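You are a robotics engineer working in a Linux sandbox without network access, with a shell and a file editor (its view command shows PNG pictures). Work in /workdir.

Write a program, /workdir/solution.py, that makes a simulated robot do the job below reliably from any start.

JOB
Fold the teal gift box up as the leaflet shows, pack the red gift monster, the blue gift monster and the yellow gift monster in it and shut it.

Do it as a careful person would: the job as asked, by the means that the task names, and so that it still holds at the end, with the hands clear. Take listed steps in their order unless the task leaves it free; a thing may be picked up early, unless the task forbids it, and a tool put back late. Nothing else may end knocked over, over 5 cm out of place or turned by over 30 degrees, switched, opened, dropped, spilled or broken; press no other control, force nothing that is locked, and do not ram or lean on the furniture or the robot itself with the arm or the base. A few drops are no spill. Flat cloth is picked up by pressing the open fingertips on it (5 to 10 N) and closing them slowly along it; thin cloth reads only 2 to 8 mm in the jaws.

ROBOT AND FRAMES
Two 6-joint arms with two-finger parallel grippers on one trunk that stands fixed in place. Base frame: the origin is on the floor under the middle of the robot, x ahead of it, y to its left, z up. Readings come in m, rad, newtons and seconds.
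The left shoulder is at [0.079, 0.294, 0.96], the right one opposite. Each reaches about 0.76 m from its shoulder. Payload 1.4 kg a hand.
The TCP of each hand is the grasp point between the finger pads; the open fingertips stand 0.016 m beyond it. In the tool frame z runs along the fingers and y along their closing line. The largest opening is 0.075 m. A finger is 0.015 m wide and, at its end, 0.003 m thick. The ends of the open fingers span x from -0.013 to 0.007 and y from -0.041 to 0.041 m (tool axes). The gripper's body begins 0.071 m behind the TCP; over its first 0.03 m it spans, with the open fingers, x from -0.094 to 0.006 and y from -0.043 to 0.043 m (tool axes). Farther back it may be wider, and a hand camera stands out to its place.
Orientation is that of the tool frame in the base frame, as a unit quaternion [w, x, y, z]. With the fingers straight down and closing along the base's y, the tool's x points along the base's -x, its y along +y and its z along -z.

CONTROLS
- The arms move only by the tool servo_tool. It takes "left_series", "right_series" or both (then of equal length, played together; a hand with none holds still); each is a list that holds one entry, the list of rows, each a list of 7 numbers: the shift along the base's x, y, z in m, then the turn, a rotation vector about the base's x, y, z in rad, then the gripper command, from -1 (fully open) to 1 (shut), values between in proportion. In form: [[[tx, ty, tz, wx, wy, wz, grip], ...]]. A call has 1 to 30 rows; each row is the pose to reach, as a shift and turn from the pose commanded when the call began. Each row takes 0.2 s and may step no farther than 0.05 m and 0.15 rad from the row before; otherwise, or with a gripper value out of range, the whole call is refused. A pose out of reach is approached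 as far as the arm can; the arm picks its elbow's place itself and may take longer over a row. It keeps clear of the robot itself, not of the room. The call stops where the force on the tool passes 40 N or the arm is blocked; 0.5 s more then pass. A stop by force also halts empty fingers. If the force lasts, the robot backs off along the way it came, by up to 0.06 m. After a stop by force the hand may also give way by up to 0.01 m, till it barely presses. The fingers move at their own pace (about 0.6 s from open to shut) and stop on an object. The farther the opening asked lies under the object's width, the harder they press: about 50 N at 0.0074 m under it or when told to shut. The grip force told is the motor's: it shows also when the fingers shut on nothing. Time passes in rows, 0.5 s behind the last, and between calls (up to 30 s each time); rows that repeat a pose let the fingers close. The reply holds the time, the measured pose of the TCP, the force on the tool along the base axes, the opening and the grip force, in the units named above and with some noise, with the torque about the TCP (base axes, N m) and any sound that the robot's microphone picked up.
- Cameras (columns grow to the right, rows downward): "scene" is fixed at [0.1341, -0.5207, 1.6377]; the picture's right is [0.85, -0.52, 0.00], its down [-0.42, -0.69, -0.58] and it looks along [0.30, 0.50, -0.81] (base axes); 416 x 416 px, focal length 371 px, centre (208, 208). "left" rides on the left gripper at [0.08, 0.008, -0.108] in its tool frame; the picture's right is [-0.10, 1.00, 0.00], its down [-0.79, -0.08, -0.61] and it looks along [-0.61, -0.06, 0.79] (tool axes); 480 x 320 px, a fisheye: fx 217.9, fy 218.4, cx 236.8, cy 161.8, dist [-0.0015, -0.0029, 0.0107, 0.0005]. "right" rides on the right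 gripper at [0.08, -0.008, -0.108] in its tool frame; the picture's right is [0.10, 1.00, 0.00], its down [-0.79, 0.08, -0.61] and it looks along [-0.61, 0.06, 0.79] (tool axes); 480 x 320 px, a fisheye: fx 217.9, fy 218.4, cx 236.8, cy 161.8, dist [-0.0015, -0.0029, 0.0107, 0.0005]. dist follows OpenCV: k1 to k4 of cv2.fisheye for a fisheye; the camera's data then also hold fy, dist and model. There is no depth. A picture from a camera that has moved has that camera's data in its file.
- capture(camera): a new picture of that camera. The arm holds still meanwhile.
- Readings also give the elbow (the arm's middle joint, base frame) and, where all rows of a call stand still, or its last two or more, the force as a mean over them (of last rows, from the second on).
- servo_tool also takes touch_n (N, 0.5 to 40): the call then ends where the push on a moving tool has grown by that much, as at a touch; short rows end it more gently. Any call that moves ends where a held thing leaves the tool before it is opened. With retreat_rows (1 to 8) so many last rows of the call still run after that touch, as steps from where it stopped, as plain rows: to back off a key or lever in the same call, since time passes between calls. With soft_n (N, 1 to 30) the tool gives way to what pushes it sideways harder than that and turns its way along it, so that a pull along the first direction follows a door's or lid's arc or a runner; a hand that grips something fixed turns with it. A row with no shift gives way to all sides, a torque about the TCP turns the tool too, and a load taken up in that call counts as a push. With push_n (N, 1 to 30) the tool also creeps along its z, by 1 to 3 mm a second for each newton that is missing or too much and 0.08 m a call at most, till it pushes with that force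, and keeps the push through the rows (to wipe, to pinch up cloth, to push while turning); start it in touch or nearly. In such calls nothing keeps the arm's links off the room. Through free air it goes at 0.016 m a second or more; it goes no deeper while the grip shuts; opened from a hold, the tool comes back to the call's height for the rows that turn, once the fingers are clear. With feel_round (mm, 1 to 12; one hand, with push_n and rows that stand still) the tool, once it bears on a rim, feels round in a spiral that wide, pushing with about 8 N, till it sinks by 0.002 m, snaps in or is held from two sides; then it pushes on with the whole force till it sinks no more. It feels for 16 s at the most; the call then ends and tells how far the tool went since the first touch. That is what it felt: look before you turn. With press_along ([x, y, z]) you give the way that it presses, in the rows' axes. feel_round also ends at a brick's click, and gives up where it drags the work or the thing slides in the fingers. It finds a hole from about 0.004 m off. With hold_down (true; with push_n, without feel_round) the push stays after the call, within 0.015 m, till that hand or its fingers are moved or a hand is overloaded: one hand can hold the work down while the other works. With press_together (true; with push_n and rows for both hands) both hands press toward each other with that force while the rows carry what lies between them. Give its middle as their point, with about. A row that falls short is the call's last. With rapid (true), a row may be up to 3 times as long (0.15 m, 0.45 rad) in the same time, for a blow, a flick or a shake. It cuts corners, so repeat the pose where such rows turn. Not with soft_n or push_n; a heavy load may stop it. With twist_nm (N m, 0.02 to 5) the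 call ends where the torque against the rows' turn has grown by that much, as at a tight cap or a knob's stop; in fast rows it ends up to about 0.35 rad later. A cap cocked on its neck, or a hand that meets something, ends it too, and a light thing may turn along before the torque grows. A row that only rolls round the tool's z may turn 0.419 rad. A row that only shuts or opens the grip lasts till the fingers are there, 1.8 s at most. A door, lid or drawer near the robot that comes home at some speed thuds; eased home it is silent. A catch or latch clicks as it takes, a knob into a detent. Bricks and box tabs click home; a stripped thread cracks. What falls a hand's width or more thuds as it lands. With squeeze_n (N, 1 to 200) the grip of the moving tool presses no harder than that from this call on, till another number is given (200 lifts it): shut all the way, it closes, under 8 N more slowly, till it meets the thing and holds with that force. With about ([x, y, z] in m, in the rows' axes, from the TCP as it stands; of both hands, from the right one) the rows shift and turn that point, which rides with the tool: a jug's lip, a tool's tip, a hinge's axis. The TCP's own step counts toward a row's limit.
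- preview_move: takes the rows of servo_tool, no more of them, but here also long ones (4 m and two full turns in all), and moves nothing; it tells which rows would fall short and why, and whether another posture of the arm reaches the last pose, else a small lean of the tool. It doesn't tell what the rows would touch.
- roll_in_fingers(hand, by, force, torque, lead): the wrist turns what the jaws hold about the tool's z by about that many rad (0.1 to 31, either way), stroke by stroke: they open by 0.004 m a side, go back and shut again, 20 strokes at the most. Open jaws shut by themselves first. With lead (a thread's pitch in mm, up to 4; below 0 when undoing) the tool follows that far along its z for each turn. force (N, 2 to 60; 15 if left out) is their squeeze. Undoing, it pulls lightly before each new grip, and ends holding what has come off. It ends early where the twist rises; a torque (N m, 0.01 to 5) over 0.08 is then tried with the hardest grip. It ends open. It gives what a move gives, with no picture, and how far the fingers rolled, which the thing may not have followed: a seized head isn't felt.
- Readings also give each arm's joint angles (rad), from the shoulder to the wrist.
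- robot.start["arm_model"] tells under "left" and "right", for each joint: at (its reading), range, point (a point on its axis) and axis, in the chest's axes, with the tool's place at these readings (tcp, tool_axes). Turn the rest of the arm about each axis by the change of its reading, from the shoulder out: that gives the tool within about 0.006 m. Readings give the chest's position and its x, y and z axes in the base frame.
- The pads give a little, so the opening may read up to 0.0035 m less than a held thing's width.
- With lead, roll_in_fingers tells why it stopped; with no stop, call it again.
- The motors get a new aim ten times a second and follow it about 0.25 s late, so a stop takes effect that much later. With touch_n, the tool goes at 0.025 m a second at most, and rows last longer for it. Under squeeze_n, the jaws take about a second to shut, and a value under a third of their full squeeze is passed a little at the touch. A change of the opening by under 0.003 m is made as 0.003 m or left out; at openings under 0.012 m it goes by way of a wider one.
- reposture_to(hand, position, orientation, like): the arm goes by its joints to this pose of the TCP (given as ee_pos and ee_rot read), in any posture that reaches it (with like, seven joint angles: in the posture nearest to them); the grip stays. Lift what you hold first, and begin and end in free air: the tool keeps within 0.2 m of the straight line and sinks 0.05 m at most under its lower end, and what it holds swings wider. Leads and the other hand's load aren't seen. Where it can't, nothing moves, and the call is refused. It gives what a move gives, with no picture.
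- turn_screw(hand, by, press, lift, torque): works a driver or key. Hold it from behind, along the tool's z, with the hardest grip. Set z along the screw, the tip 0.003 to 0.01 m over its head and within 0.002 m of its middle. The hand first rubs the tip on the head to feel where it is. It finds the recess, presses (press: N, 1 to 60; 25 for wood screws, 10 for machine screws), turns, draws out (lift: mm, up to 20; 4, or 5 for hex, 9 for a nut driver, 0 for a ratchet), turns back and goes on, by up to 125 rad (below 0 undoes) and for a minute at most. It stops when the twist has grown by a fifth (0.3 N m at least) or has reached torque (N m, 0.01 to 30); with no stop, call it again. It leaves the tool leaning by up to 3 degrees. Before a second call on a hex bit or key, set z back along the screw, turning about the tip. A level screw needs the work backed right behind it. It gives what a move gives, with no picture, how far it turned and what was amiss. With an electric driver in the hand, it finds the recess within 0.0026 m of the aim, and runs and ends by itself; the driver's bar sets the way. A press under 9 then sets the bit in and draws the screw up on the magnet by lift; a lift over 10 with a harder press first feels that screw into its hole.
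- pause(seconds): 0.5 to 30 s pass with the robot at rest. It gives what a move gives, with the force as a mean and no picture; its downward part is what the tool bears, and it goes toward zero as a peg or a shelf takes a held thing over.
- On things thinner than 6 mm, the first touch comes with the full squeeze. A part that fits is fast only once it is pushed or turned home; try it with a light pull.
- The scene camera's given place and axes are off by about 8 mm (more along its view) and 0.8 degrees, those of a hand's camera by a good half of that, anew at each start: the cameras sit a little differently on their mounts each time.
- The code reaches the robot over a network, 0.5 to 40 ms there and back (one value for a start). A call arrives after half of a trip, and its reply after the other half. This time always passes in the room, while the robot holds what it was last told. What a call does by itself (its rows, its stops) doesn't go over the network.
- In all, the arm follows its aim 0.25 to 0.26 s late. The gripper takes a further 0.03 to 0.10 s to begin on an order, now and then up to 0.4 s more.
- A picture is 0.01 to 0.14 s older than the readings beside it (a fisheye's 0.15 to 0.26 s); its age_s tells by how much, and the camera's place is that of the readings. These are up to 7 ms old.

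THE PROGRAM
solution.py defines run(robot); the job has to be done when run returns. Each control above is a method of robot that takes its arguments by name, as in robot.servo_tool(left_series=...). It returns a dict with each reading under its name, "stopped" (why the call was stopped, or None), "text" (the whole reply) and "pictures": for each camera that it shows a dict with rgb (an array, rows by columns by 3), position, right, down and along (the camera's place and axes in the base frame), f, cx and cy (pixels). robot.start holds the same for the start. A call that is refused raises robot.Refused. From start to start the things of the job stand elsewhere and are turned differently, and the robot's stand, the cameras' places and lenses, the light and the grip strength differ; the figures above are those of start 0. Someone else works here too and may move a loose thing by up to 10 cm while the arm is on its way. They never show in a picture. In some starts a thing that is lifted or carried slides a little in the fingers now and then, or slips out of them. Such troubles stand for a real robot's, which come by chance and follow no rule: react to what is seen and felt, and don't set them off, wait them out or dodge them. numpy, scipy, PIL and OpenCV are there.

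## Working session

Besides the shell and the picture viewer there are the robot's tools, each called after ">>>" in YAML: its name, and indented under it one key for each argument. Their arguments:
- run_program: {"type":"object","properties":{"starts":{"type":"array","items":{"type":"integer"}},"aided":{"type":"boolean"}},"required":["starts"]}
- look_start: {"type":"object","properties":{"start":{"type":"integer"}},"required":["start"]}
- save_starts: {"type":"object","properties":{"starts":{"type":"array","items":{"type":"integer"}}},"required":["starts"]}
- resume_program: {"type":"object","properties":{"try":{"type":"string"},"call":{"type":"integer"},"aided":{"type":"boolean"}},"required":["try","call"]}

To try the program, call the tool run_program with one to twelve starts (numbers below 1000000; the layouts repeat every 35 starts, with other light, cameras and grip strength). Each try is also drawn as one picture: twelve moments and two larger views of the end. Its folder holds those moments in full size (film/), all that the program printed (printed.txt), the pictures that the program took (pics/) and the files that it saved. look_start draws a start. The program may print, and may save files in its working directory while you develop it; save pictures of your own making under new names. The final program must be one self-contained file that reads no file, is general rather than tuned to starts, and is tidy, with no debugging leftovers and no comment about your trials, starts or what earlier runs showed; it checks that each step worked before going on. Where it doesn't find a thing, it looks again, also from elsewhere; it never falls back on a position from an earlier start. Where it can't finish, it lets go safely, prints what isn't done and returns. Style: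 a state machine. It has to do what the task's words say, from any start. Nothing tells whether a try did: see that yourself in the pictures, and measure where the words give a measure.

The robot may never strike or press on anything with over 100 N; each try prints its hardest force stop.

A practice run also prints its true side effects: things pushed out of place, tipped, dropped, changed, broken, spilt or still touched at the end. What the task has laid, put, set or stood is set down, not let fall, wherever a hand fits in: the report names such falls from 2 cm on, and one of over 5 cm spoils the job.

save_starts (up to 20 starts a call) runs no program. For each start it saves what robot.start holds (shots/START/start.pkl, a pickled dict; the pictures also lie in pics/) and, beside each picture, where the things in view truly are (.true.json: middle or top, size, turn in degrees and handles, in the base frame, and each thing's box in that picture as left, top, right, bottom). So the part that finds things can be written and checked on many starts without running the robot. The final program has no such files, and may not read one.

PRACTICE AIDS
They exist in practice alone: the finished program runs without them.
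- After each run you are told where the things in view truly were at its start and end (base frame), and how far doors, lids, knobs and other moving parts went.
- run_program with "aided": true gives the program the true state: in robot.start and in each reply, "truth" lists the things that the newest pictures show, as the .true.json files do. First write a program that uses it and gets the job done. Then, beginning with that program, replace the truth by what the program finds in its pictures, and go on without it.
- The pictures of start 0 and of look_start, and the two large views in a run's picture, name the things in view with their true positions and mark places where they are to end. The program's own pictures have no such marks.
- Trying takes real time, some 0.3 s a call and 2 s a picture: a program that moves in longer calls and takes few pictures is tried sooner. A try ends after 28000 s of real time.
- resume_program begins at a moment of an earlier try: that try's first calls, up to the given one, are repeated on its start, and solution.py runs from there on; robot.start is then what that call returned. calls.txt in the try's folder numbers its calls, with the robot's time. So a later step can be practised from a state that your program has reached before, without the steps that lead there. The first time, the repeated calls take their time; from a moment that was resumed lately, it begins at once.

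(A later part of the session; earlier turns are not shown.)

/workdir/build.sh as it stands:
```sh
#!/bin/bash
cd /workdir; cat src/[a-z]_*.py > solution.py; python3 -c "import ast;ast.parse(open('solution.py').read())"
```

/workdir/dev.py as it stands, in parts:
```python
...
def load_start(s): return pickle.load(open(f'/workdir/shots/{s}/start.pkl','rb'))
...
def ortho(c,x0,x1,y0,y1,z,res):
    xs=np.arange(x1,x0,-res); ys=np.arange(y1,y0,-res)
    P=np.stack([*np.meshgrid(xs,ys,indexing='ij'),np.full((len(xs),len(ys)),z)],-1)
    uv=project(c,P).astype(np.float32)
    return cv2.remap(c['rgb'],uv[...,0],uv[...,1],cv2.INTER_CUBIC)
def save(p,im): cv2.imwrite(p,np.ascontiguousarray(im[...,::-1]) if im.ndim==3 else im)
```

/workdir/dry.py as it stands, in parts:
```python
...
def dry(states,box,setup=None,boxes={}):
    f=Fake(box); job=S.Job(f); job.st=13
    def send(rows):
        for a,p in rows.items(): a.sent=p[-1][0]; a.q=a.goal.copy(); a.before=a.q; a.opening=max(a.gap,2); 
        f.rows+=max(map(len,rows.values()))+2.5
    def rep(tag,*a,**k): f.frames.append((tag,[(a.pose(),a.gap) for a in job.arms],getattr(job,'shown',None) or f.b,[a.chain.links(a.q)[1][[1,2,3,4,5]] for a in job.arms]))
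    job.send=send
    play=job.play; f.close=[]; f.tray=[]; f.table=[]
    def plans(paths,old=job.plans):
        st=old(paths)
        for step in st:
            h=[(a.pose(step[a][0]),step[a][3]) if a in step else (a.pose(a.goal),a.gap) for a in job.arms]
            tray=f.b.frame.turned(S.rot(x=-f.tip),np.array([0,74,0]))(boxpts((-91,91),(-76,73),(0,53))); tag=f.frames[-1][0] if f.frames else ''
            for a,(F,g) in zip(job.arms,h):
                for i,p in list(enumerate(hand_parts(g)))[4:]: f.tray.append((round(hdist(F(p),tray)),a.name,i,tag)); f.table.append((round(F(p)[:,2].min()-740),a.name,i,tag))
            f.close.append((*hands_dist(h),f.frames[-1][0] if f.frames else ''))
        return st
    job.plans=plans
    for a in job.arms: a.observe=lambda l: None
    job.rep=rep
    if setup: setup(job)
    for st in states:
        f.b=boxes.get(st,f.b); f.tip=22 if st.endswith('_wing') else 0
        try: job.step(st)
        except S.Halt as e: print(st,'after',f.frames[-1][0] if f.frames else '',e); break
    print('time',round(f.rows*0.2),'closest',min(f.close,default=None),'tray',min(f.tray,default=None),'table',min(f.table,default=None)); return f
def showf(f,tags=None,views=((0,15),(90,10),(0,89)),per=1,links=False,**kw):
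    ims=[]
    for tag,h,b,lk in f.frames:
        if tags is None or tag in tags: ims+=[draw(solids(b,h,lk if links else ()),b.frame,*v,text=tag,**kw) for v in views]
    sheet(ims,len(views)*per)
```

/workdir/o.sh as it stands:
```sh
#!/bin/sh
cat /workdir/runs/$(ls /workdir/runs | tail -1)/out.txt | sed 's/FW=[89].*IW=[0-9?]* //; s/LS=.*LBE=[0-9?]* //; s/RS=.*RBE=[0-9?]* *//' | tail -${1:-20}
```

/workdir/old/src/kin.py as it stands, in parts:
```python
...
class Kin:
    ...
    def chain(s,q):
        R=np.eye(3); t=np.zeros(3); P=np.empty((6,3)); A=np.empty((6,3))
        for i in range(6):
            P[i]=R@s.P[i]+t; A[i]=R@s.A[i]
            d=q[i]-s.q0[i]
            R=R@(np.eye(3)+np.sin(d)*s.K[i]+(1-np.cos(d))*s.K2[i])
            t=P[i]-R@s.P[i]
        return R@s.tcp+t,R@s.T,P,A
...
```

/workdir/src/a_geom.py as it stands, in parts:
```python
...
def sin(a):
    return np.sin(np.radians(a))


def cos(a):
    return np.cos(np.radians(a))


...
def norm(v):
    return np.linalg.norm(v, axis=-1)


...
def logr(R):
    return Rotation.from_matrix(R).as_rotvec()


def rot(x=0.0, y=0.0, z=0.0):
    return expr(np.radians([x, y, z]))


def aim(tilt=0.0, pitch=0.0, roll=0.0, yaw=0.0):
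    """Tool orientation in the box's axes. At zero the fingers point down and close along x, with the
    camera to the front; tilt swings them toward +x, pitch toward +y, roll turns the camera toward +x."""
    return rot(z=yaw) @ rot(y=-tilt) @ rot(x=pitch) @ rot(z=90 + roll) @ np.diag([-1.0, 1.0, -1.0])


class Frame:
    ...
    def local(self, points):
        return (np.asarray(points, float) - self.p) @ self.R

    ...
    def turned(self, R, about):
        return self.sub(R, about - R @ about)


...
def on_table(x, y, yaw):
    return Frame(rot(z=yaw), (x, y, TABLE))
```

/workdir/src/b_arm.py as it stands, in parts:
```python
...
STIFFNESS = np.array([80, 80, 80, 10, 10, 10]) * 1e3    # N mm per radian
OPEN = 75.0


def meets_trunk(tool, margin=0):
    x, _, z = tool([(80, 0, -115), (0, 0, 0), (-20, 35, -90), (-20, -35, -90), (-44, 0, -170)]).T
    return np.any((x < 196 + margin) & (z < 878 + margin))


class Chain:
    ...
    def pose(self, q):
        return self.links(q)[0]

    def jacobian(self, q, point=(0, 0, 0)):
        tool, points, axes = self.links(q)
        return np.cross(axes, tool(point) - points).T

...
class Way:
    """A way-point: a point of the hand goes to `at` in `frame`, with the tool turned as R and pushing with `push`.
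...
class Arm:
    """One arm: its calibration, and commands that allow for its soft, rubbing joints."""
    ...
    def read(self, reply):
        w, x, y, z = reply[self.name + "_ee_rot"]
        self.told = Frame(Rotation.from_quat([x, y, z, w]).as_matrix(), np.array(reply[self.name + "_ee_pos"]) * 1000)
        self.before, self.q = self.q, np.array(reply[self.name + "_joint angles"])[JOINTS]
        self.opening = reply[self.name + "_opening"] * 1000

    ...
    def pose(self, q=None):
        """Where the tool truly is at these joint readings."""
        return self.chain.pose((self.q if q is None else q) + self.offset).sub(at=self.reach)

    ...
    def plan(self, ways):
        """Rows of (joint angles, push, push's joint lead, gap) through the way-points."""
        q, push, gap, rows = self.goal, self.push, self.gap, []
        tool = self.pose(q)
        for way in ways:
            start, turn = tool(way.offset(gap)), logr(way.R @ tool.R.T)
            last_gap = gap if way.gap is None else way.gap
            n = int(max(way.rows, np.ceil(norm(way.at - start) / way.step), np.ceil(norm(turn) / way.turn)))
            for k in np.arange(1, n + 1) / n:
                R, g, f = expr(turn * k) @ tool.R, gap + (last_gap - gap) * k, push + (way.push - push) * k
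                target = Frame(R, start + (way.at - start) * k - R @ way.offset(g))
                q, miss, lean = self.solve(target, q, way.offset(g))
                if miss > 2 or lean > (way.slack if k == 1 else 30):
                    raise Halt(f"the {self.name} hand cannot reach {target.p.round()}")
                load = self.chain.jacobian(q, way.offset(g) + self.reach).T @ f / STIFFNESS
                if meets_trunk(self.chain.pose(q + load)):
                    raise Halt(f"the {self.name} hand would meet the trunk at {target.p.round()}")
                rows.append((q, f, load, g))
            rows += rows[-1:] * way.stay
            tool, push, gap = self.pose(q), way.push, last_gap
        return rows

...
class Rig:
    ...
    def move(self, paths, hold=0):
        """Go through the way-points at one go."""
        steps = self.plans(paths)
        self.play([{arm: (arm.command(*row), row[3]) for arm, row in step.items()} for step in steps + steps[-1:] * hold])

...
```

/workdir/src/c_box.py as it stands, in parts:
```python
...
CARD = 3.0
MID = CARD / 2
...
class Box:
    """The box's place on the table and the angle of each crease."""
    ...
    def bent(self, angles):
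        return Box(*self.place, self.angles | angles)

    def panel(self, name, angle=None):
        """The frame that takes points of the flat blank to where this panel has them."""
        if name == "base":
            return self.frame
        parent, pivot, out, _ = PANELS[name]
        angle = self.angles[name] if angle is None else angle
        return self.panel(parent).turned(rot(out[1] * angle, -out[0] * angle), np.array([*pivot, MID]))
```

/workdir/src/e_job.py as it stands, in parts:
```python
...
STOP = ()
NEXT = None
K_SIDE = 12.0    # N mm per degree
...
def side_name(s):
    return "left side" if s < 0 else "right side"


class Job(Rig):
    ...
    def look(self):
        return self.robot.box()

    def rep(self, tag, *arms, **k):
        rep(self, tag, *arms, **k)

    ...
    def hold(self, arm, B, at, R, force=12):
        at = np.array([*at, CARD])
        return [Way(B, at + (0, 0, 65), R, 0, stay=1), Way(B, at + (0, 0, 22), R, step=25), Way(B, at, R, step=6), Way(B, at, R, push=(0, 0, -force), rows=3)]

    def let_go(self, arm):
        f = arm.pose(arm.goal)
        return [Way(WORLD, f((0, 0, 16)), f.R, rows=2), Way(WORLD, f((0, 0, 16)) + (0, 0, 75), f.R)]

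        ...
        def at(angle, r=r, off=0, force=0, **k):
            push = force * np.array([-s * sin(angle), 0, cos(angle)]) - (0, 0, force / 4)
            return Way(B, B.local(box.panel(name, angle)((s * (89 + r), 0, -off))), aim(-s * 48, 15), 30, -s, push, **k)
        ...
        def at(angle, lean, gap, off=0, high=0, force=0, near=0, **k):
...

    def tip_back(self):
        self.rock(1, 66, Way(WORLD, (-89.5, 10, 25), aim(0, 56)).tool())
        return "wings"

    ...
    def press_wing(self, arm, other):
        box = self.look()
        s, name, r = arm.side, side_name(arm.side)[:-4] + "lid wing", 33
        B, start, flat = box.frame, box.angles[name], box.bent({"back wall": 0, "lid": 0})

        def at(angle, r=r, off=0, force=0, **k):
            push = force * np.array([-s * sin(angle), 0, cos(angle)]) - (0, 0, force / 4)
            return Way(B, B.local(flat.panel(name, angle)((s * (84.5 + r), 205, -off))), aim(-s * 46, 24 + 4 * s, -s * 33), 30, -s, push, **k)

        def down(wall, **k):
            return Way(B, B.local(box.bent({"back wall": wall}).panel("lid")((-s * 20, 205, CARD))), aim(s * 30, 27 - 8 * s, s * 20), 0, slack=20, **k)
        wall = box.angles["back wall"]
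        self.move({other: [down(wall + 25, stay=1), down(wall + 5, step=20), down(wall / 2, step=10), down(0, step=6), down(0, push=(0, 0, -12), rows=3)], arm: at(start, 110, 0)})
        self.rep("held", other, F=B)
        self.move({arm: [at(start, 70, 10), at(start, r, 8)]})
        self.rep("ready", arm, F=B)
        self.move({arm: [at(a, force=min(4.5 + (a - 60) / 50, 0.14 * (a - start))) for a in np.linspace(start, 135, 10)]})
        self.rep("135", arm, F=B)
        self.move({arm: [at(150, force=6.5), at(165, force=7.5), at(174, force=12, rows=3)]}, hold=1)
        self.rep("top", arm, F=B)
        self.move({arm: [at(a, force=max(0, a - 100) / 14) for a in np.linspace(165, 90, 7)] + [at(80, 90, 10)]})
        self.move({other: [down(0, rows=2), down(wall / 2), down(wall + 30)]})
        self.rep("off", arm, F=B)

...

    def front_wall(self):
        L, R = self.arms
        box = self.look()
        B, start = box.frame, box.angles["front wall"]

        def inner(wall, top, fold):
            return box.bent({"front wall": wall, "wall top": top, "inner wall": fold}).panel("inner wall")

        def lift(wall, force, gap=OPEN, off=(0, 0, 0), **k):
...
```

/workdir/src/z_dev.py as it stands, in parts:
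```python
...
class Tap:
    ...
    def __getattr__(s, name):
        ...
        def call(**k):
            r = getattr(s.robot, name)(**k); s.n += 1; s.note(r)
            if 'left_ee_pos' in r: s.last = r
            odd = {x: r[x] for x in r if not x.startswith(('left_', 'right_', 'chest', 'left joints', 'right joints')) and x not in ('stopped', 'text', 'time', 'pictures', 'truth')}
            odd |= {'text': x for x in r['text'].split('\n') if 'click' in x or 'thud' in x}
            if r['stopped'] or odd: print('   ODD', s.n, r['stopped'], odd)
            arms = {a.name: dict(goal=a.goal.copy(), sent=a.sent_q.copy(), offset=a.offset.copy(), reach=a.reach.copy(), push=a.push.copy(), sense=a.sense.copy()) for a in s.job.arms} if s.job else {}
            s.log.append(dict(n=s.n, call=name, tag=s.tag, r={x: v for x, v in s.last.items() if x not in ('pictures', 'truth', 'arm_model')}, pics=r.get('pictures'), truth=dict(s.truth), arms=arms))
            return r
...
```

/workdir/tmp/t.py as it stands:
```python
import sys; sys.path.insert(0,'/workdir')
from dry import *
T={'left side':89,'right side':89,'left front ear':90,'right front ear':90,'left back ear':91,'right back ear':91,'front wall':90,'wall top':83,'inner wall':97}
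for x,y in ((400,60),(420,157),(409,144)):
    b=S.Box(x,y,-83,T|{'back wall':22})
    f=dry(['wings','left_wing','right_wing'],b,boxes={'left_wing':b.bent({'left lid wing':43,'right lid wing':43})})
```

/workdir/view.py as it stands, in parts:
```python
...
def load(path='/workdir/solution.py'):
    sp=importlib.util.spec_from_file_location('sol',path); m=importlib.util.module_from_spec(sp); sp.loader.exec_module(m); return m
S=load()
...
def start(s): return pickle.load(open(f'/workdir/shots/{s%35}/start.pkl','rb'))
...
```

```bash
cd /workdir && sed -i 's/aim(s \* 30, 27 - 8 \* s, s \* 20), 0, slack=20/aim(s * 38, 23 - 5 * s, s * 45), 0, slack=20/' src/e_job.py && sh build.sh && python3 tmp/t.py
```

```text
time 43 closest (55, 2, 0, '135') tray (30, 'right', 4, 'off') table (16, 'left', 4, '135')
time 44 closest (55, 2, 0, '135') tray (12, 'right', 6, '135') table (6, 'right', 4, '135')
time 44 closest (55, 2, 0, '135') tray (23, 'right', 6, '135') table (12, 'right', 4, '135')
```

```bash
cd /workdir && sed -i 's/aim(-s \* 46, 24 + 4 \* s, -s \* 33), 30, -s, push/aim(-s * np.interp(angle, (60, 120), (47, 37)), 24 + 4 * s, -s * 33), 30, -s, push/' src/e_job.py && sh build.sh && python3 tmp/t.py
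```

```text
time 43 closest (48, 6, 6, '135') tray (30, 'right', 4, 'off') table (16, 'left', 4, '135')
time 46 closest (51, 2, 0, '135') tray (10, 'right', 6, '135') table (6, 'right', 4, '135')
time 44 closest (49, 6, 6, '135') tray (20, 'right', 6, '135') table (12, 'right', 4, '135')
```

>>> resume_program:
  try: "050_start13"
  call: 87
  aided: true

```text
start 13: the program ran to its end; ended at 217 s after 5 calls; force stops 0; side effects: gift pack right dust is still touched; picture: runs/052_start13/film.png
truly, at the start (base frame, m): teal gift box middle [0.441, 0.059, 0.741], turned -70.0 degrees; gift monster middle [0.573, -0.158, 0.76], turned -166.0 degrees; teal gift box inside top [0.442, 0.059, 0.743], turned -70.0 degrees; gift monster middle [0.593, -0.237, 0.759], turned -166.0 degrees; gift monster middle [0.613, -0.314, 0.76], turned -166.0 degrees; teal gift box inner wall middle [0.296, 0.005, 0.741], turned to -0.0 degrees (shut 90.0, open 0.0); teal gift box wall top middle [0.322, 0.015, 0.741], turned to -0.0 degrees (shut 90.0, open 0.0); teal gift box left front ear middle [0.308, 0.131, 0.741], turned to -0.0 degrees (shut 90.0, open 0.0); teal gift box front wall middle [0.348, 0.025, 0.741], turned to -0.0 degrees (shut 90.0, open 0.0); teal gift box right front ear middle [0.386, -0.082, 0.741], turned to -0.0 degrees (shut 90.0, open 0.0); teal gift box left side middle [0.401, 0.165, 0.741], turned to 0.0 degrees (shut 90.0, open 0.0); teal gift box right side middle [0.48, -0.048, 0.741], turned to 0.0 degrees (shut 90.0, open 0.0); gift tray middle [0.593, -0.236, 0.745], turned -166.0 degrees; teal gift box left back ear middle [0.494, 0.199, 0.741], turned to 0.0 degrees (shut 90.0, open 0.0); teal gift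 box back wall middle [0.533, 0.093, 0.741], turned to -0.0 degrees (shut 90.0, open 0.0); teal gift box right back ear middle [0.572, -0.014, 0.741], turned to 0.0 degrees (shut 90.0, open 0.0)
truly, at the end (base frame, m): teal gift box middle [0.405, 0.141, 0.767], turned -83.0 degrees; gift monster middle [0.573, -0.158, 0.76], turned -166.0 degrees; teal gift box inside top [0.408, 0.142, 0.768], turned -83.0 degrees; gift monster middle [0.593, -0.237, 0.759], turned -166.0 degrees; gift monster middle [0.613, -0.314, 0.76], turned -166.0 degrees; teal gift box lid middle [0.592, 0.163, 0.741], turned to -0.0 degrees (shut 90.0, open 0.0); teal gift box right lid wing middle [0.607, 0.063, 0.749], turned to 25.2 degrees (shut 90.0, open 0.0); teal gift box lid flap middle [0.68, 0.173, 0.742], turned to 0.1 degrees (shut 90.0, open 0.0); teal gift box left lid wing middle [0.584, 0.261, 0.754], turned to 43.3 degrees (shut 90.0, open 0.0); teal gift box back wall middle [0.499, 0.152, 0.742], turned to 20.0 degrees (shut 90.0, open 0.0); teal gift box right back ear middle [0.487, 0.089, 0.766], turned to 90.6 degrees (shut 90.0, open 0.0); teal gift box left back ear middle [0.472, 0.211, 0.765], turned to 90.3 degrees (shut 90.0, open 0.0); teal gift box right side middle [0.424, 0.054, 0.79], turned to 88.9 degrees (shut 90.0, open 0.0); teal gift box left side middle [0.404, 0.231, 0.79], turned to 90.5 degrees (shut 90.0, open 0.0); teal gift box inner wall middle [0.351, 0.135, 0.814], turned to 96.4 degrees (shut 90.0, open 0.0); teal gift box wall top middle [0.356, 0.136, 0.838], turned to 82.7 degrees (shut 90.0, open 0.0)
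truly, parts that move: teal gift box inner wall turns from 90 (shut) to 0 (open) degrees: -0 at the start, -0 to 96.4 on the way, 96.4 at the end; teal gift box wall top turns from 90 (shut) to 0 (open) degrees: -0 at the start, -0 to 82.7 on the way, 82.7 at the end; teal gift box left front ear turns from 90 (shut) to 0 (open) degrees: -0 at the start, -0 to -0 on the way, -0 at the end; teal gift box front wall turns from 90 (shut) to 0 (open) degrees: -0 at the start, -0 to 89.5 on the way, 89.5 at the end; teal gift box right front ear turns from 90 (shut) to 0 (open) degrees: -0 at the start, -0 to -0 on the way, -0 at the end; teal gift box left side turns from 90 (shut) to 0 (open) degrees: 0 at the start, 0 to 90.5 on the way, 90.5 at the end; teal gift box right side turns from 90 (shut) to 0 (open) degrees: 0 at the start, 0 to 88.9 on the way, 88.9 at the end; teal gift box left back ear turns from 90 (shut) to 0 (open) degrees: 0 at the start, 0 to 91.4 on the way, 90.3 at the end
```

```bash
cd /workdir && ./o.sh
```

```text
resume (0.0, '/workdir/runs/050_start13/ck_87_196.80.pkl')
drift [np.float64(0.0), np.float64(0.0)]
== wings after call 87 t=196.8
 88 around: L tip(-101 184 56) err(1 -1 -5) F(-0 -0 0) g74.9 R tip(103 185 53) err(1 -1 -7) F(0 -0 0) g74.9 | box [408 146 741] -84 t0 BW=22 
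 89 grip: L tip(-106 190 54) err(1 -1 -6) F(-0 -0 0) g2.0 R tip(97 189 52) err(-1 -2 -8) F(0 0 0) g2.3 | box [403 141 742] -84 t0 BW=23 LLW=34 RLW=34
 90 up: L tip(-90 175 86) err(-3 2 -1) F(-0 -3 4) g2.0 R tip(85 176 77) err(3 1 -10) F(2 -5 7) g2.0 | box [403 146 743] -85 t1 BW=29 LID=2 LLW=88 RLW=89
 91 off: L tip(-152 176 110) err(-1 4 6) F(0 0 -0) g40.3 R tip(141 177 113) err(1 -1 9) F(1 -1 0) g40.3 | box [402 143 741] -85 t0 BW=21 LLW=43 RLW=44
== left_wing after call 91 t=210.4
   ODD 92 stopped in row 28 (right hand): the arm was blocked; the commanded pose is now the measured one {'stops so far': 1, 'stopped in row 28 (right hand)': 'the arm was blocked; the commanded pose is now the measured one'}
in send
    raise Halt(f"the move was cut short ({trouble})")
<run_path>.Halt: the move was cut short (stopped in row 28 (right hand): the arm was blocked; the commanded pose is now the measured one)

92 box [406 141 767] -83 t20 BW=20 LLW=43 RLW=24
```

```bash
cd /workdir && cat > tmp/lag.py <<'E'
import sys,glob; sys.path.insert(0,'/workdir')
from view import *
st=start(13); arms=[S.Arm(n,st) for n in ('left','right')]; out=[]
for f in sorted(glob.glob('/workdir/runs/*/log.pkl')):
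    try: log=pickle.load(open(f,'rb'))
    except Exception: continue
    for l in log:
        if not isinstance(l,dict) or 'arms' not in l or l['call']!='servo_tool': continue
        for a in arms:
            d=l['arms'].get(a.name)
            if not d or 'sent' not in d: continue
            a.read(l['r']); A=a.chain.pose(d['sent']); Bq=a.chain.pose(a.q)
            stop=l['r']['stopped'] if l['r']['stopped'] and a.name in l['r']['stopped'] else ''
            out.append((round(S.norm(A.p-Bq.p)),round(np.degrees(S.norm(S.logr(A.R@Bq.R.T)))),np.abs(d['sent']-a.q).round(2).tolist(),f.split('/')[3],l['n'],a.name,stop[:70]))
good=[o for o in out if not o[-1]]
for o in sorted(good)[-6:]: print(o)
print()
for o in sorted(good,key=lambda o:o[1])[-4:]: print(o)
print()
for o in out:
    if 'blocked' in o[-1]: print(o)
E
python3 tmp/lag.py
```

```text
(146, 24, [0.01, 0.16, 0.05, 0.14, 0.26, 0.07], '018_start13', 31, 'right', '')
(150, 23, [0.0, 0.15, 0.08, 0.15, 0.15, 0.04], '021_start13', 21, 'right', '')
(150, 23, [0.0, 0.15, 0.08, 0.15, 0.16, 0.04], '021_start13', 24, 'right', '')
(151, 23, [0.0, 0.15, 0.08, 0.15, 0.16, 0.04], '021_start13', 22, 'right', '')
(151, 23, [0.0, 0.15, 0.08, 0.15, 0.16, 0.04], '021_start13', 23, 'right', '')
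(160, 27, [0.01, 0.17, 0.06, 0.16, 0.29, 0.08], '018_start13', 32, 'right', '')

(151, 23, [0.0, 0.15, 0.08, 0.15, 0.16, 0.04], '021_start13', 23, 'right', '')
(150, 23, [0.0, 0.15, 0.08, 0.15, 0.16, 0.04], '021_start13', 24, 'right', '')
(146, 24, [0.01, 0.16, 0.05, 0.14, 0.26, 0.07], '018_start13', 31, 'right', '')
(160, 27, [0.01, 0.17, 0.06, 0.16, 0.29, 0.08], '018_start13', 32, 'right', '')

(161, 25, [0.0, 0.17, 0.08, 0.17, 0.15, 0.04], '021_start13', 31, 'right', 'stopped in row 12 (right hand): the arm was blocked (hand on something')
(13, 8, [0.02, 0.05, 0.02, 0.04, 0.0, 0.15], '042_start13', 64, 'left', 'stopped in row 10 (left hand): the arm was blocked; the commanded pose')
(166, 21, [0.04, 0.16, 0.05, 0.14, 0.14, 0.01], '051_start13', 93, 'right', 'stopped in row 4 (right hand): the arm was blocked (hand on something ')
(168, 24, [0.0, 0.2, 0.06, 0.27, 0.09, 0.02], '052_start13', 92, 'right', 'stopped in row 28 (right hand): the arm was blocked; the commanded pos')
```

```bash
cd /workdir && python3 - <<'E'
s=open('src/b_arm.py').read()
s=s.replace("                if meets_trunk(self.chain.pose(q + load)):","                load *= min(1, MAX_LEAD / max(norm(self.chain.jacobian(q) @ load), 1))\n                if meets_trunk(self.chain.pose(q + load)):")
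s=s.replace("OPEN = 75.0\n","OPEN = 75.0\nMAX_LEAD = 125.0    # a command much farther from the tool than this counts as blocked\n")
open('src/b_arm.py','w').write(s)
s=open('src/e_job.py').read()
s=s.replace("(-s * 20, 205, CARD))), aim(s * 38, 23 - 5 * s, s * 45), 0, slack=20","(-s * 25, 185, CARD))), aim(s * 28, 22 - 7 * s, -s * 80), 0, slack=20")
s=s.replace("down(0, push=(0, 0, -12), rows=3)","down(0, push=(0, 0, -9), rows=3)")
s=s.replace("at(174, force=12, rows=3)","at(174, force=10, rows=3)")
open('src/e_job.py','w').write(s)
E
sh build.sh; cat >> tmp/t.py <<'E'
for i,(tag,h,bb,lk) in enumerate(f.frames): f.frames[i]=(tag,h,bb.bent({'back wall':0,'left lid wing':92 if i>8 else 43}),lk)
showf(f,['ready','top'],views=((0,25),(90,10)),per=2,scale=0.7,size=(330,260),centre=(0,130,60))
E
python3 tmp/t.py
```

```text
time 45 closest (17, 6, 4, '135') tray (10, 'right', 4, '135') table (32, 'left', 4, 'held')
right_wing after off the right hand cannot reach [637.  22. 837.]
time 29 closest (32, 6, 4, '135') tray (0, 'right', 4, '135') table (10, 'right', 6, '135')
right_wing after off the right hand cannot reach [595.  51. 838.]
time 28 closest (25, 6, 4, '135') tray (1, 'right', 4, '135') table (22, 'right', 6, '135')
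```

```bash
cd /workdir && cat dev.py; cat tmp/fit0.py; ls shots/3 shots/3/pics; python3 -c "
import json;d=json.load(open('shots/3/pics/000_scene.true.json'));print(type(d));print([ (t['name'],t.get('size')) for t in (d if isinstance(d,list) else d['things'])])"
```

```text
import numpy as np, json, pickle, cv2
from scipy.spatial.transform import Rotation as Rot
np.set_printoptions(precision=4,suppress=True,linewidth=200)
def load_start(s): return pickle.load(open(f'/workdir/shots/{s}/start.pkl','rb'))
def truth(s):
    T={}
    for c in ['scene','left','right']:
        for t in json.load(open(f'/workdir/shots/{s}/pics/000_{c}.true.json'))['things']:
            T[t['name']+(str(t['centre']) if t['name']=='gift monster' else '')]=t
    return T
def loadpic(p):
    d=json.load(open(p.replace('.png','.json')))
    d={k:(np.array(v) if isinstance(v,list) else v) for k,v in d.items()}
    d['rgb']=cv2.imread(p)[...,::-1].copy()
    return d
def project(c,P):
    P=np.asarray(P,float)
    R=np.array([c['right'],c['down'],c['along']])
    q=(P-c['position'])@R.T
    if 'dist' not in c:
        return np.stack([c['cx']+c['f']*q[...,0]/q[...,2],c['cy']+c['f']*q[...,1]/q[...,2]],-1)
    r=np.hypot(q[...,0],q[...,1])+1e-12
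    th=np.arctan2(r,q[...,2]); k=c['dist']
    td=th*(1+k[0]*th**2+k[1]*th**4+k[2]*th**6+k[3]*th**8)
    return np.stack([c['cx']+c['f']*td*q[...,0]/r,c['cy']+c['fy']*td*q[...,1]/r],-1)
def rays(c,uv):
    uv=np.asarray(uv,float)
    R=np.array([c['right'],c['down'],c['along']])
    x=(uv[...,0]-c['cx'])/c['f']; y=(uv[...,1]-c['cy'])/c.get('fy',c['f'])
    if 'dist' not in c:
        d=np.stack([x,y,np.ones_like(x)],-1)
    else:
        td=np.hypot(x,y)+1e-12; th=td.copy(); k=c['dist']
        for _ in range(8):
            th=td/(1+k[0]*th**2+k[1]*th**4+k[2]*th**6+k[3]*th**8)
        d=np.stack([np.sin(th)*x/td,np.sin(th)*y/td,np.cos(th)],-1)
    d=d@R
    return d/np.linalg.norm(d,axis=-1,keepdims=True)
def onplane(c,uv,z):
    d=rays(c,uv); t=(z-c['position'][2])/d[...,2]
    return c['position']+d*t[...,None]
def ortho(c,x0,x1,y0,y1,z,res):
    xs=np.arange(x1,x0,-res); ys=np.arange(y1,y0,-res)
    P=np.stack([*np.meshgrid(xs,ys,indexing='ij'),np.full((len(xs),len(ys)),z)],-1)
    uv=project(c,P).astype(np.float32)
    return cv2.remap(c['rgb'],uv[...,0],uv[...,1],cv2.INTER_CUBIC)
def save(p,im): cv2.imwrite(p,np.ascontiguousarray(im[...,::-1]) if im.ndim==3 else im)
import sys; sys.path[:0]=['/workdir','/workdir/src']
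from dev import *
from kin import *
from scipy.ndimage import map_coordinates
from scipy.optimize import least_squares
half=np.array([(33,-176),(33,-179),(66,-179),(66,-176),(83,-176),(85.5,-130),(86,-123.5),None,(92,-129),(126,-129),(136,-109),(136.5,-71),(138,-71),(138,71),(136.5,71),(136,107),(126,127),(92.5,127),None,(86,129),(93,132),(104,142),(115,156),(125.5,175),(125.5,238),(84.5,254),(84.5,261),(79,261),(68,301),(0,301)],dtype=object)
half=[(0,-176)]+list(half)
segs=[]
for a,b in zip(half,half[1:]):
    if a is None or b is None: continue
    a=np.array(a)/1000;b=np.array(b)/1000
    if np.linalg.norm(a-b)<0.008: continue
    segs.append((a,b)); segs.append((b*[-1,1],a*[-1,1]))
PT=[];NR=[];SID=[]
for i,(a,b) in enumerate(segs):
    L=np.linalg.norm(b-a); n=max(1,int((L-0.004)/0.005)); d=(b-a)/L
    for t in (np.arange(n)+.5)/n:
        PT.append(a+d*(0.002+t*(L-0.004))); NR.append([d[1],-d[0]]); SID.append(i//2)
PT=np.array(PT);NR=np.array(NR);SID=np.array(SID)
def cam_with(c,R,p):
    c=dict(c); c['right'],c['down'],c['along']=R.T; c['position']=p; return c
def camR(c): return Rot.from_matrix(np.array([c['right'],c['down'],c['along']]).T).as_matrix()
def edges(c,Rb,ob,rng,teal,ok):
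    P=np.c_[PT,np.full(len(PT),0.003)]; N=np.c_[NR,np.zeros(len(NR))]
    cb=Rb.T@(c['position']-ob)
    P[:,2]=np.where(((cb-P)*N).sum(1)>0,0,0.0028)
    W=P@Rb.T+ob; uv=project(c,W)
    T=np.cross(N,[0,0,1])@Rb.T; t=project(c,W+1e-3*T)-uv; t/=np.linalg.norm(t,axis=1)[:,None]
    n=np.c_[t[:,1],-t[:,0]]; n*=np.sign(((project(c,W+1e-3*N@Rb.T)-uv)*n).sum(1))[:,None]
    s=np.arange(-rng-3,rng+3.01,0.5)
    S=uv[:,None]+s[None,:,None]*n[:,None]
    v=map_coordinates(teal,[S[...,1]-.0,S[...,0]-.0],order=1,mode='nearest'); o=map_coordinates(ok,[S[...,1],S[...,0]],order=1,cval=0)
    g=(v[:,:-6]-v[:,6:]); sc=s[3:-3]
    k=np.argmax((g*np.exp(-0.5*(sc/rng)**2))[:,3:-3],1)+3; i=np.arange(len(k))
    w=np.stack([g[i,k+j] for j in range(-3,4)],1).clip(0); w=(w-0.5*w.max(1,keepdims=True)).clip(0)+1e-9
    off=sc[k]+0.5*(w*np.arange(-3,4)).sum(1)/w.sum(1)
    good=(g[i,k]>25)&(o[i,k+3]>.99)&(o[i,np.minimum(k+9,len(s)-1)]>.99)&(v[i,np.minimum(k+9,len(s)-1)]<-8)&(v[i,np.maximum(k-3,0)]>15)
    return P[good],(uv+off[:,None]*n)[good],n[good],np.nonzero(good)[0]
def fit(c,Rb,ob):
    f=c['rgb'].astype(np.float32); teal=cv2.GaussianBlur(0.5*(f[...,1]+f[...,2])-f[...,0],(0,0),0.6)
    ok=np.ones(teal.shape,np.float32); ok[:2]=0; ok[-2:]=0
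    yy,xx=np.mgrid[:320,:480]; ok[np.hypot(xx-c['cx'],yy-c['cy'])>225]=0
    R=camR(c);p=c['position'].copy()
    for rng in (22,14,8,4,2.5,2.5):
        P,m,n,idx=edges(cam_with(c,R,p),Rb,ob,rng,teal,ok)
        W=P@Rb.T+ob
        def res(x):
            r=((project(cam_with(c,rv(x[:3])@R,p+x[3:]),W)-m)*n).sum(1)
            return np.r_[r,x[3:]*rng*10]
        o=least_squares(res,np.zeros(6),loss='cauchy',f_scale=rng/4,x_scale=[1,1,1,.2,.2,.2])
        R=rv(o.x[:3])@R;p=p+o.x[3:]
    return R,p,P,m,n,idx,o
if __name__=='__main__':
  out=[]
  for run in ('006_start13',):
    s,log=pickle.load(open(f'runs/{run}/log.pkl','rb'))
    T={t['name']:t for t in s['truth']}; b=T['teal gift box']
    Rb=Rz(np.radians(b['yaw'])); ob=np.array(b['centre']); ob[2]=0.74
    ims=[]
    for l in log:
        if l['kind']!='pic' or l['h']=='scene': continue
        c=l['pic']; R,p,P,m,n,idx,o=fit(c,Rb,ob); h=l['h']
        R0=camR(c); dR=R@R0.T
        tcp=np.array(l['r'][h+'_ee_pos']); tt=p+dR@(tcp-c['position'])
        print(run,h,len(P),np.std(o.fun).round(2),'rot deg',np.degrees(logr(dR)).round(2),'cam mm',((p-c['position'])*1e3).round(1),'tcp mm',((tt-tcp)*1e3).round(1))
        im=c['rgb'].copy()
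        for u in project(cam_with(c,R,p),P@Rb.T+ob): cv2.circle(im,tuple(np.round(u).astype(int)),1,(255,0,0),-1)
        ims.append(im); out.append(dict(run=run,l=l,R=R,p=p,P=P,m=m,n=n,idx=idx,Rb=Rb,ob=ob,res=o.fun[:-3]))
    save('tmp/a.png',np.vstack([np.hstack(ims[i*4:i*4+4]) for i in range(1,6)]))
  pickle.dump(out,open('tmp/fits.pkl','wb'))
shots/3:
pics
start.pkl

shots/3/pics:
000_left.json
000_left.png
000_left.true.json
000_right.json
000_right.png
000_right.true.json
000_scene.json
000_scene.png
000_scene.true.json
<class 'dict'>
[('teal gift box', [0.178, 0.148, 0.003]), ('gift monster', [0.045, 0.048, 0.033]), ('teal gift box inside', [0.151, 0.111]), ('gift monster', [0.045, 0.048, 0.03]), ('gift monster', [0.046, 0.048, 0.033]), ('teal gift box left side', None), ('teal gift box left back ear', None), ('teal gift box left front ear', None), ('teal gift box left lid wing', None), ('teal gift box back wall', None), ('teal gift box front wall', None), ('teal gift box wall top', None), ('teal gift box inner wall', None), ('teal gift box lid', None), ('teal gift box right side', None), ('teal gift box right back ear', None)]
```

```bash
cd /workdir && cat > tmp/mont.py <<'E'
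import sys; sys.path.insert(0,'/workdir')
from dev import *
ims=[]
for s in range(35):
    st=load_start(s); P=st['pictures']
    im=ortho(P['scene'],0.1,0.95,-0.45,0.65,0.74,0.005)
    for x in (0.2,0.3,0.4,0.7,0.8): cv2.line(im,(0,int((0.95-x)/0.005)),(220,int((0.95-x)/0.005)),(255,0,0) if x in(0.3,0.7) else (0,0,255),1)
    for y in (0,0.4): cv2.line(im,(int((0.65-y)/0.005),0),(int((0.65-y)/0.005),170),(0,0,255),1)
    cv2.putText(im,str(s),(2,14),0,0.5,(255,255,0),2); ims.append(im[:170,:220])
save('tmp/a.png',np.vstack([np.hstack(ims[i:i+7]) for i in range(0,35,7)]))
E
python3 tmp/mont.py
```

```text
(no output)
```

View /workdir/tmp/a.png

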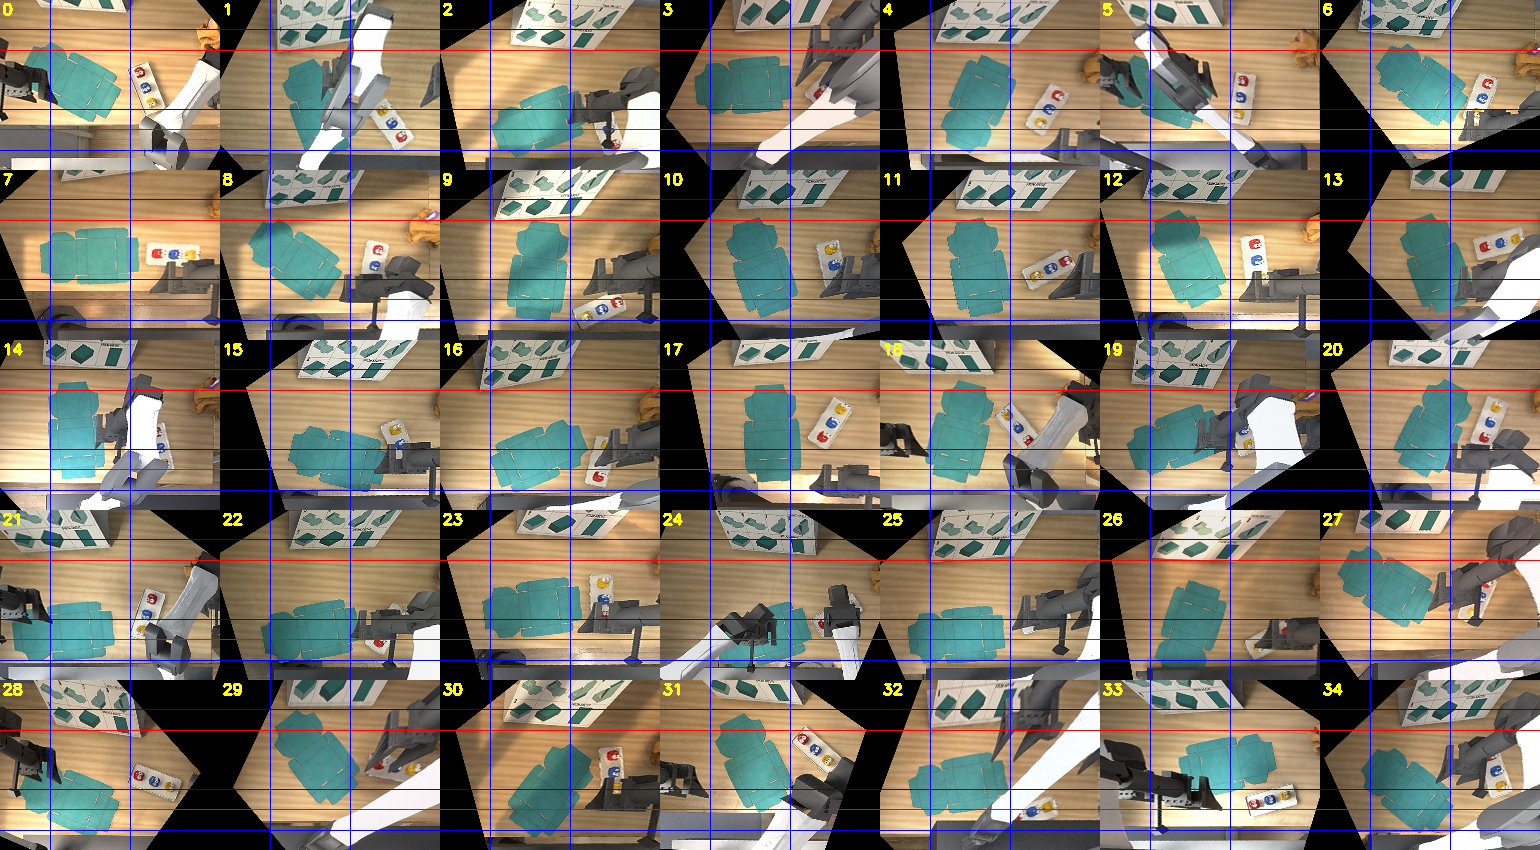

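```bash
cd /workdir && cp src/e_job.py tmp/e_job_052.py && python3 - <<'E'
s=open('src/e_job.py').read()
a=s.index("    def tip_back(self"); b=s.index("    def front_wall(self")
s=s[:a]+'''    def raise_wings(self):
        L, R = self.arms
        B, goal = self.look().frame, on_table(340, 130, -90)

        def tipped(angle):
            return goal.turned(rot(x=angle), np.array([0, -74, 0]))

        def side(F, high=0, **k):
            return Way(F, (-89.5, 15, 26 + high), aim(0, 0), **k)

        def wing(arm, tip, angle, r=22, **k):
            s = arm.side
            return Way(tipped(tip), (s * (84.5 + r * cos(angle)), 200, MID + r * sin(angle)), aim(-s * (90 - angle), 17 + 5 * s), **k)
        self.move({L: [side(B, 65, gap=36, stay=1), side(B, step=15), side(B, gap=0, stay=2)], R: Way(goal, (190, 170, 130), aim(-50, 25), 60)})
        self.rep("side", L)
        self.move({L: [side(B, 10, step=5), side(tipped(11), 8, step=15), side(tipped(11), stay=1)], R: wing(R, 11, 32, 90)})
        self.rep("moved", L, F=goal)
        self.move({R: [wing(R, 11, 32, step=15, stay=1), wing(R, 11, 32, gap=0, rows=5, stay=2)]})
        self.rep("right", R, F=goal)
        self.move({L: [side(tipped(11), gap=36, stay=2), side(tipped(11), 60), wing(L, 11, 32, 90, gap=60, stay=1), wing(L, 11, 32, step=15, stay=1)]})
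        self.rep("around", L, F=goal)
        self.move({L: wing(L, 11, 32, gap=0, rows=5, stay=2)})
        self.rep("left", L, F=goal)
        self.move({a: [wing(a, 11 * (1 - k), 32 + 56 * k) for k in np.linspace(0.125, 1, 8)] for a in self.arms})
        self.rep("up", *self.arms, F=goal)
        self.move({a: [wing(a, 0, 75), wing(a, 0, 72, gap=60, rows=3, stay=1), wing(a, 0, 72, 80)] for a in self.arms})
        self.rep("off", *self.arms)
        return "left_wing"

    def press_wing(self, arm, other):
        box = self.look()
        s, name, r = arm.side, side_name(arm.side)[:-4] + "lid wing", 33
        B, start = box.frame, box.angles[name]

        def at(angle, r=r, off=0, force=0, **k):
            push = force * np.array([-s * sin(angle), 0, cos(angle)]) - (0, 0, force / 4)
            return Way(B, B.local(box.panel(name, angle)((s * (84.5 + r), 205, -off))),
                       aim(-s * np.interp(angle, (60, 120), (48, 38)), 15 + 5 * s), 30, -s, push, **k)
        self.move({other: self.hold(other, B, (-s * 25, 195), aim(s * 30, 18 - 8 * s), 10), arm: [at(start, 70, 10), at(start, r, 8)]})
        self.rep("ready", arm, other)
        self.move({arm: [at(a, force=min(4.5 + (a - 60) / 50, 0.14 * (a - start))) for a in np.linspace(start, 135, 10)]})
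        self.rep("135", arm)
        self.move({arm: [at(150, force=6.5), at(165, force=7.5), at(174, force=11, rows=3)]}, hold=1)
        self.rep("top", arm)
        self.move({arm: [at(a, force=max(0, a - 100) / 14) for a in np.linspace(165, 90, 7)] + [at(80, 90, 10)]})
        self.move({other: self.let_go(other)})
        self.rep("off", arm)

    def left_wing(self):
        self.press_wing(self.left, self.right)
        return "right_wing"

    def right_wing(self):
        self.press_wing(self.right, self.left)
        return None

'''+s[b:]
s=s.replace("NEXT = None","NEXT = 'raise_wings'")
open('src/e_job.py','w').write(s)
s=open('dry.py').read()
s=s.replace("f.tip=22 if st.endswith('_wing') else 0","f.tip=0")
open('dry.py','w').write(s)
E
sh build.sh; cat > tmp/t.py <<'E'
import sys; sys.path.insert(0,'/workdir')
from dry import *
T={'left side':89,'right side':89,'left front ear':90,'right front ear':90,'left back ear':91,'right back ear':91,'front wall':90,'wall top':83,'inner wall':97}
for x,y in ((340,60),(340,170),(340,130)):
    b=S.Box(409,144,-83,T)
    f=dry(['raise_wings','left_wing','right_wing'],b,boxes={'left_wing':S.Box(x,y,-90,T|{'left lid wing':43,'right lid wing':43})})
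E
python3 tmp/t.py
```

```text
left_wing after off the right hand cannot reach [528.  28. 820.]
time 21 closest (88, 4, 4, 'left') tray (41, 'right', 6, 'left') table (61, 'right', 4, 'around')
time 44 closest (52, 2, 0, '135') tray (8, 'right', 6, '135') table (48, 'right', 4, 'off')
left_wing after off the right hand cannot reach [528.  98. 777.]
time 21 closest (88, 4, 4, 'left') tray (41, 'right', 6, 'left') table (61, 'right', 4, 'around')
```

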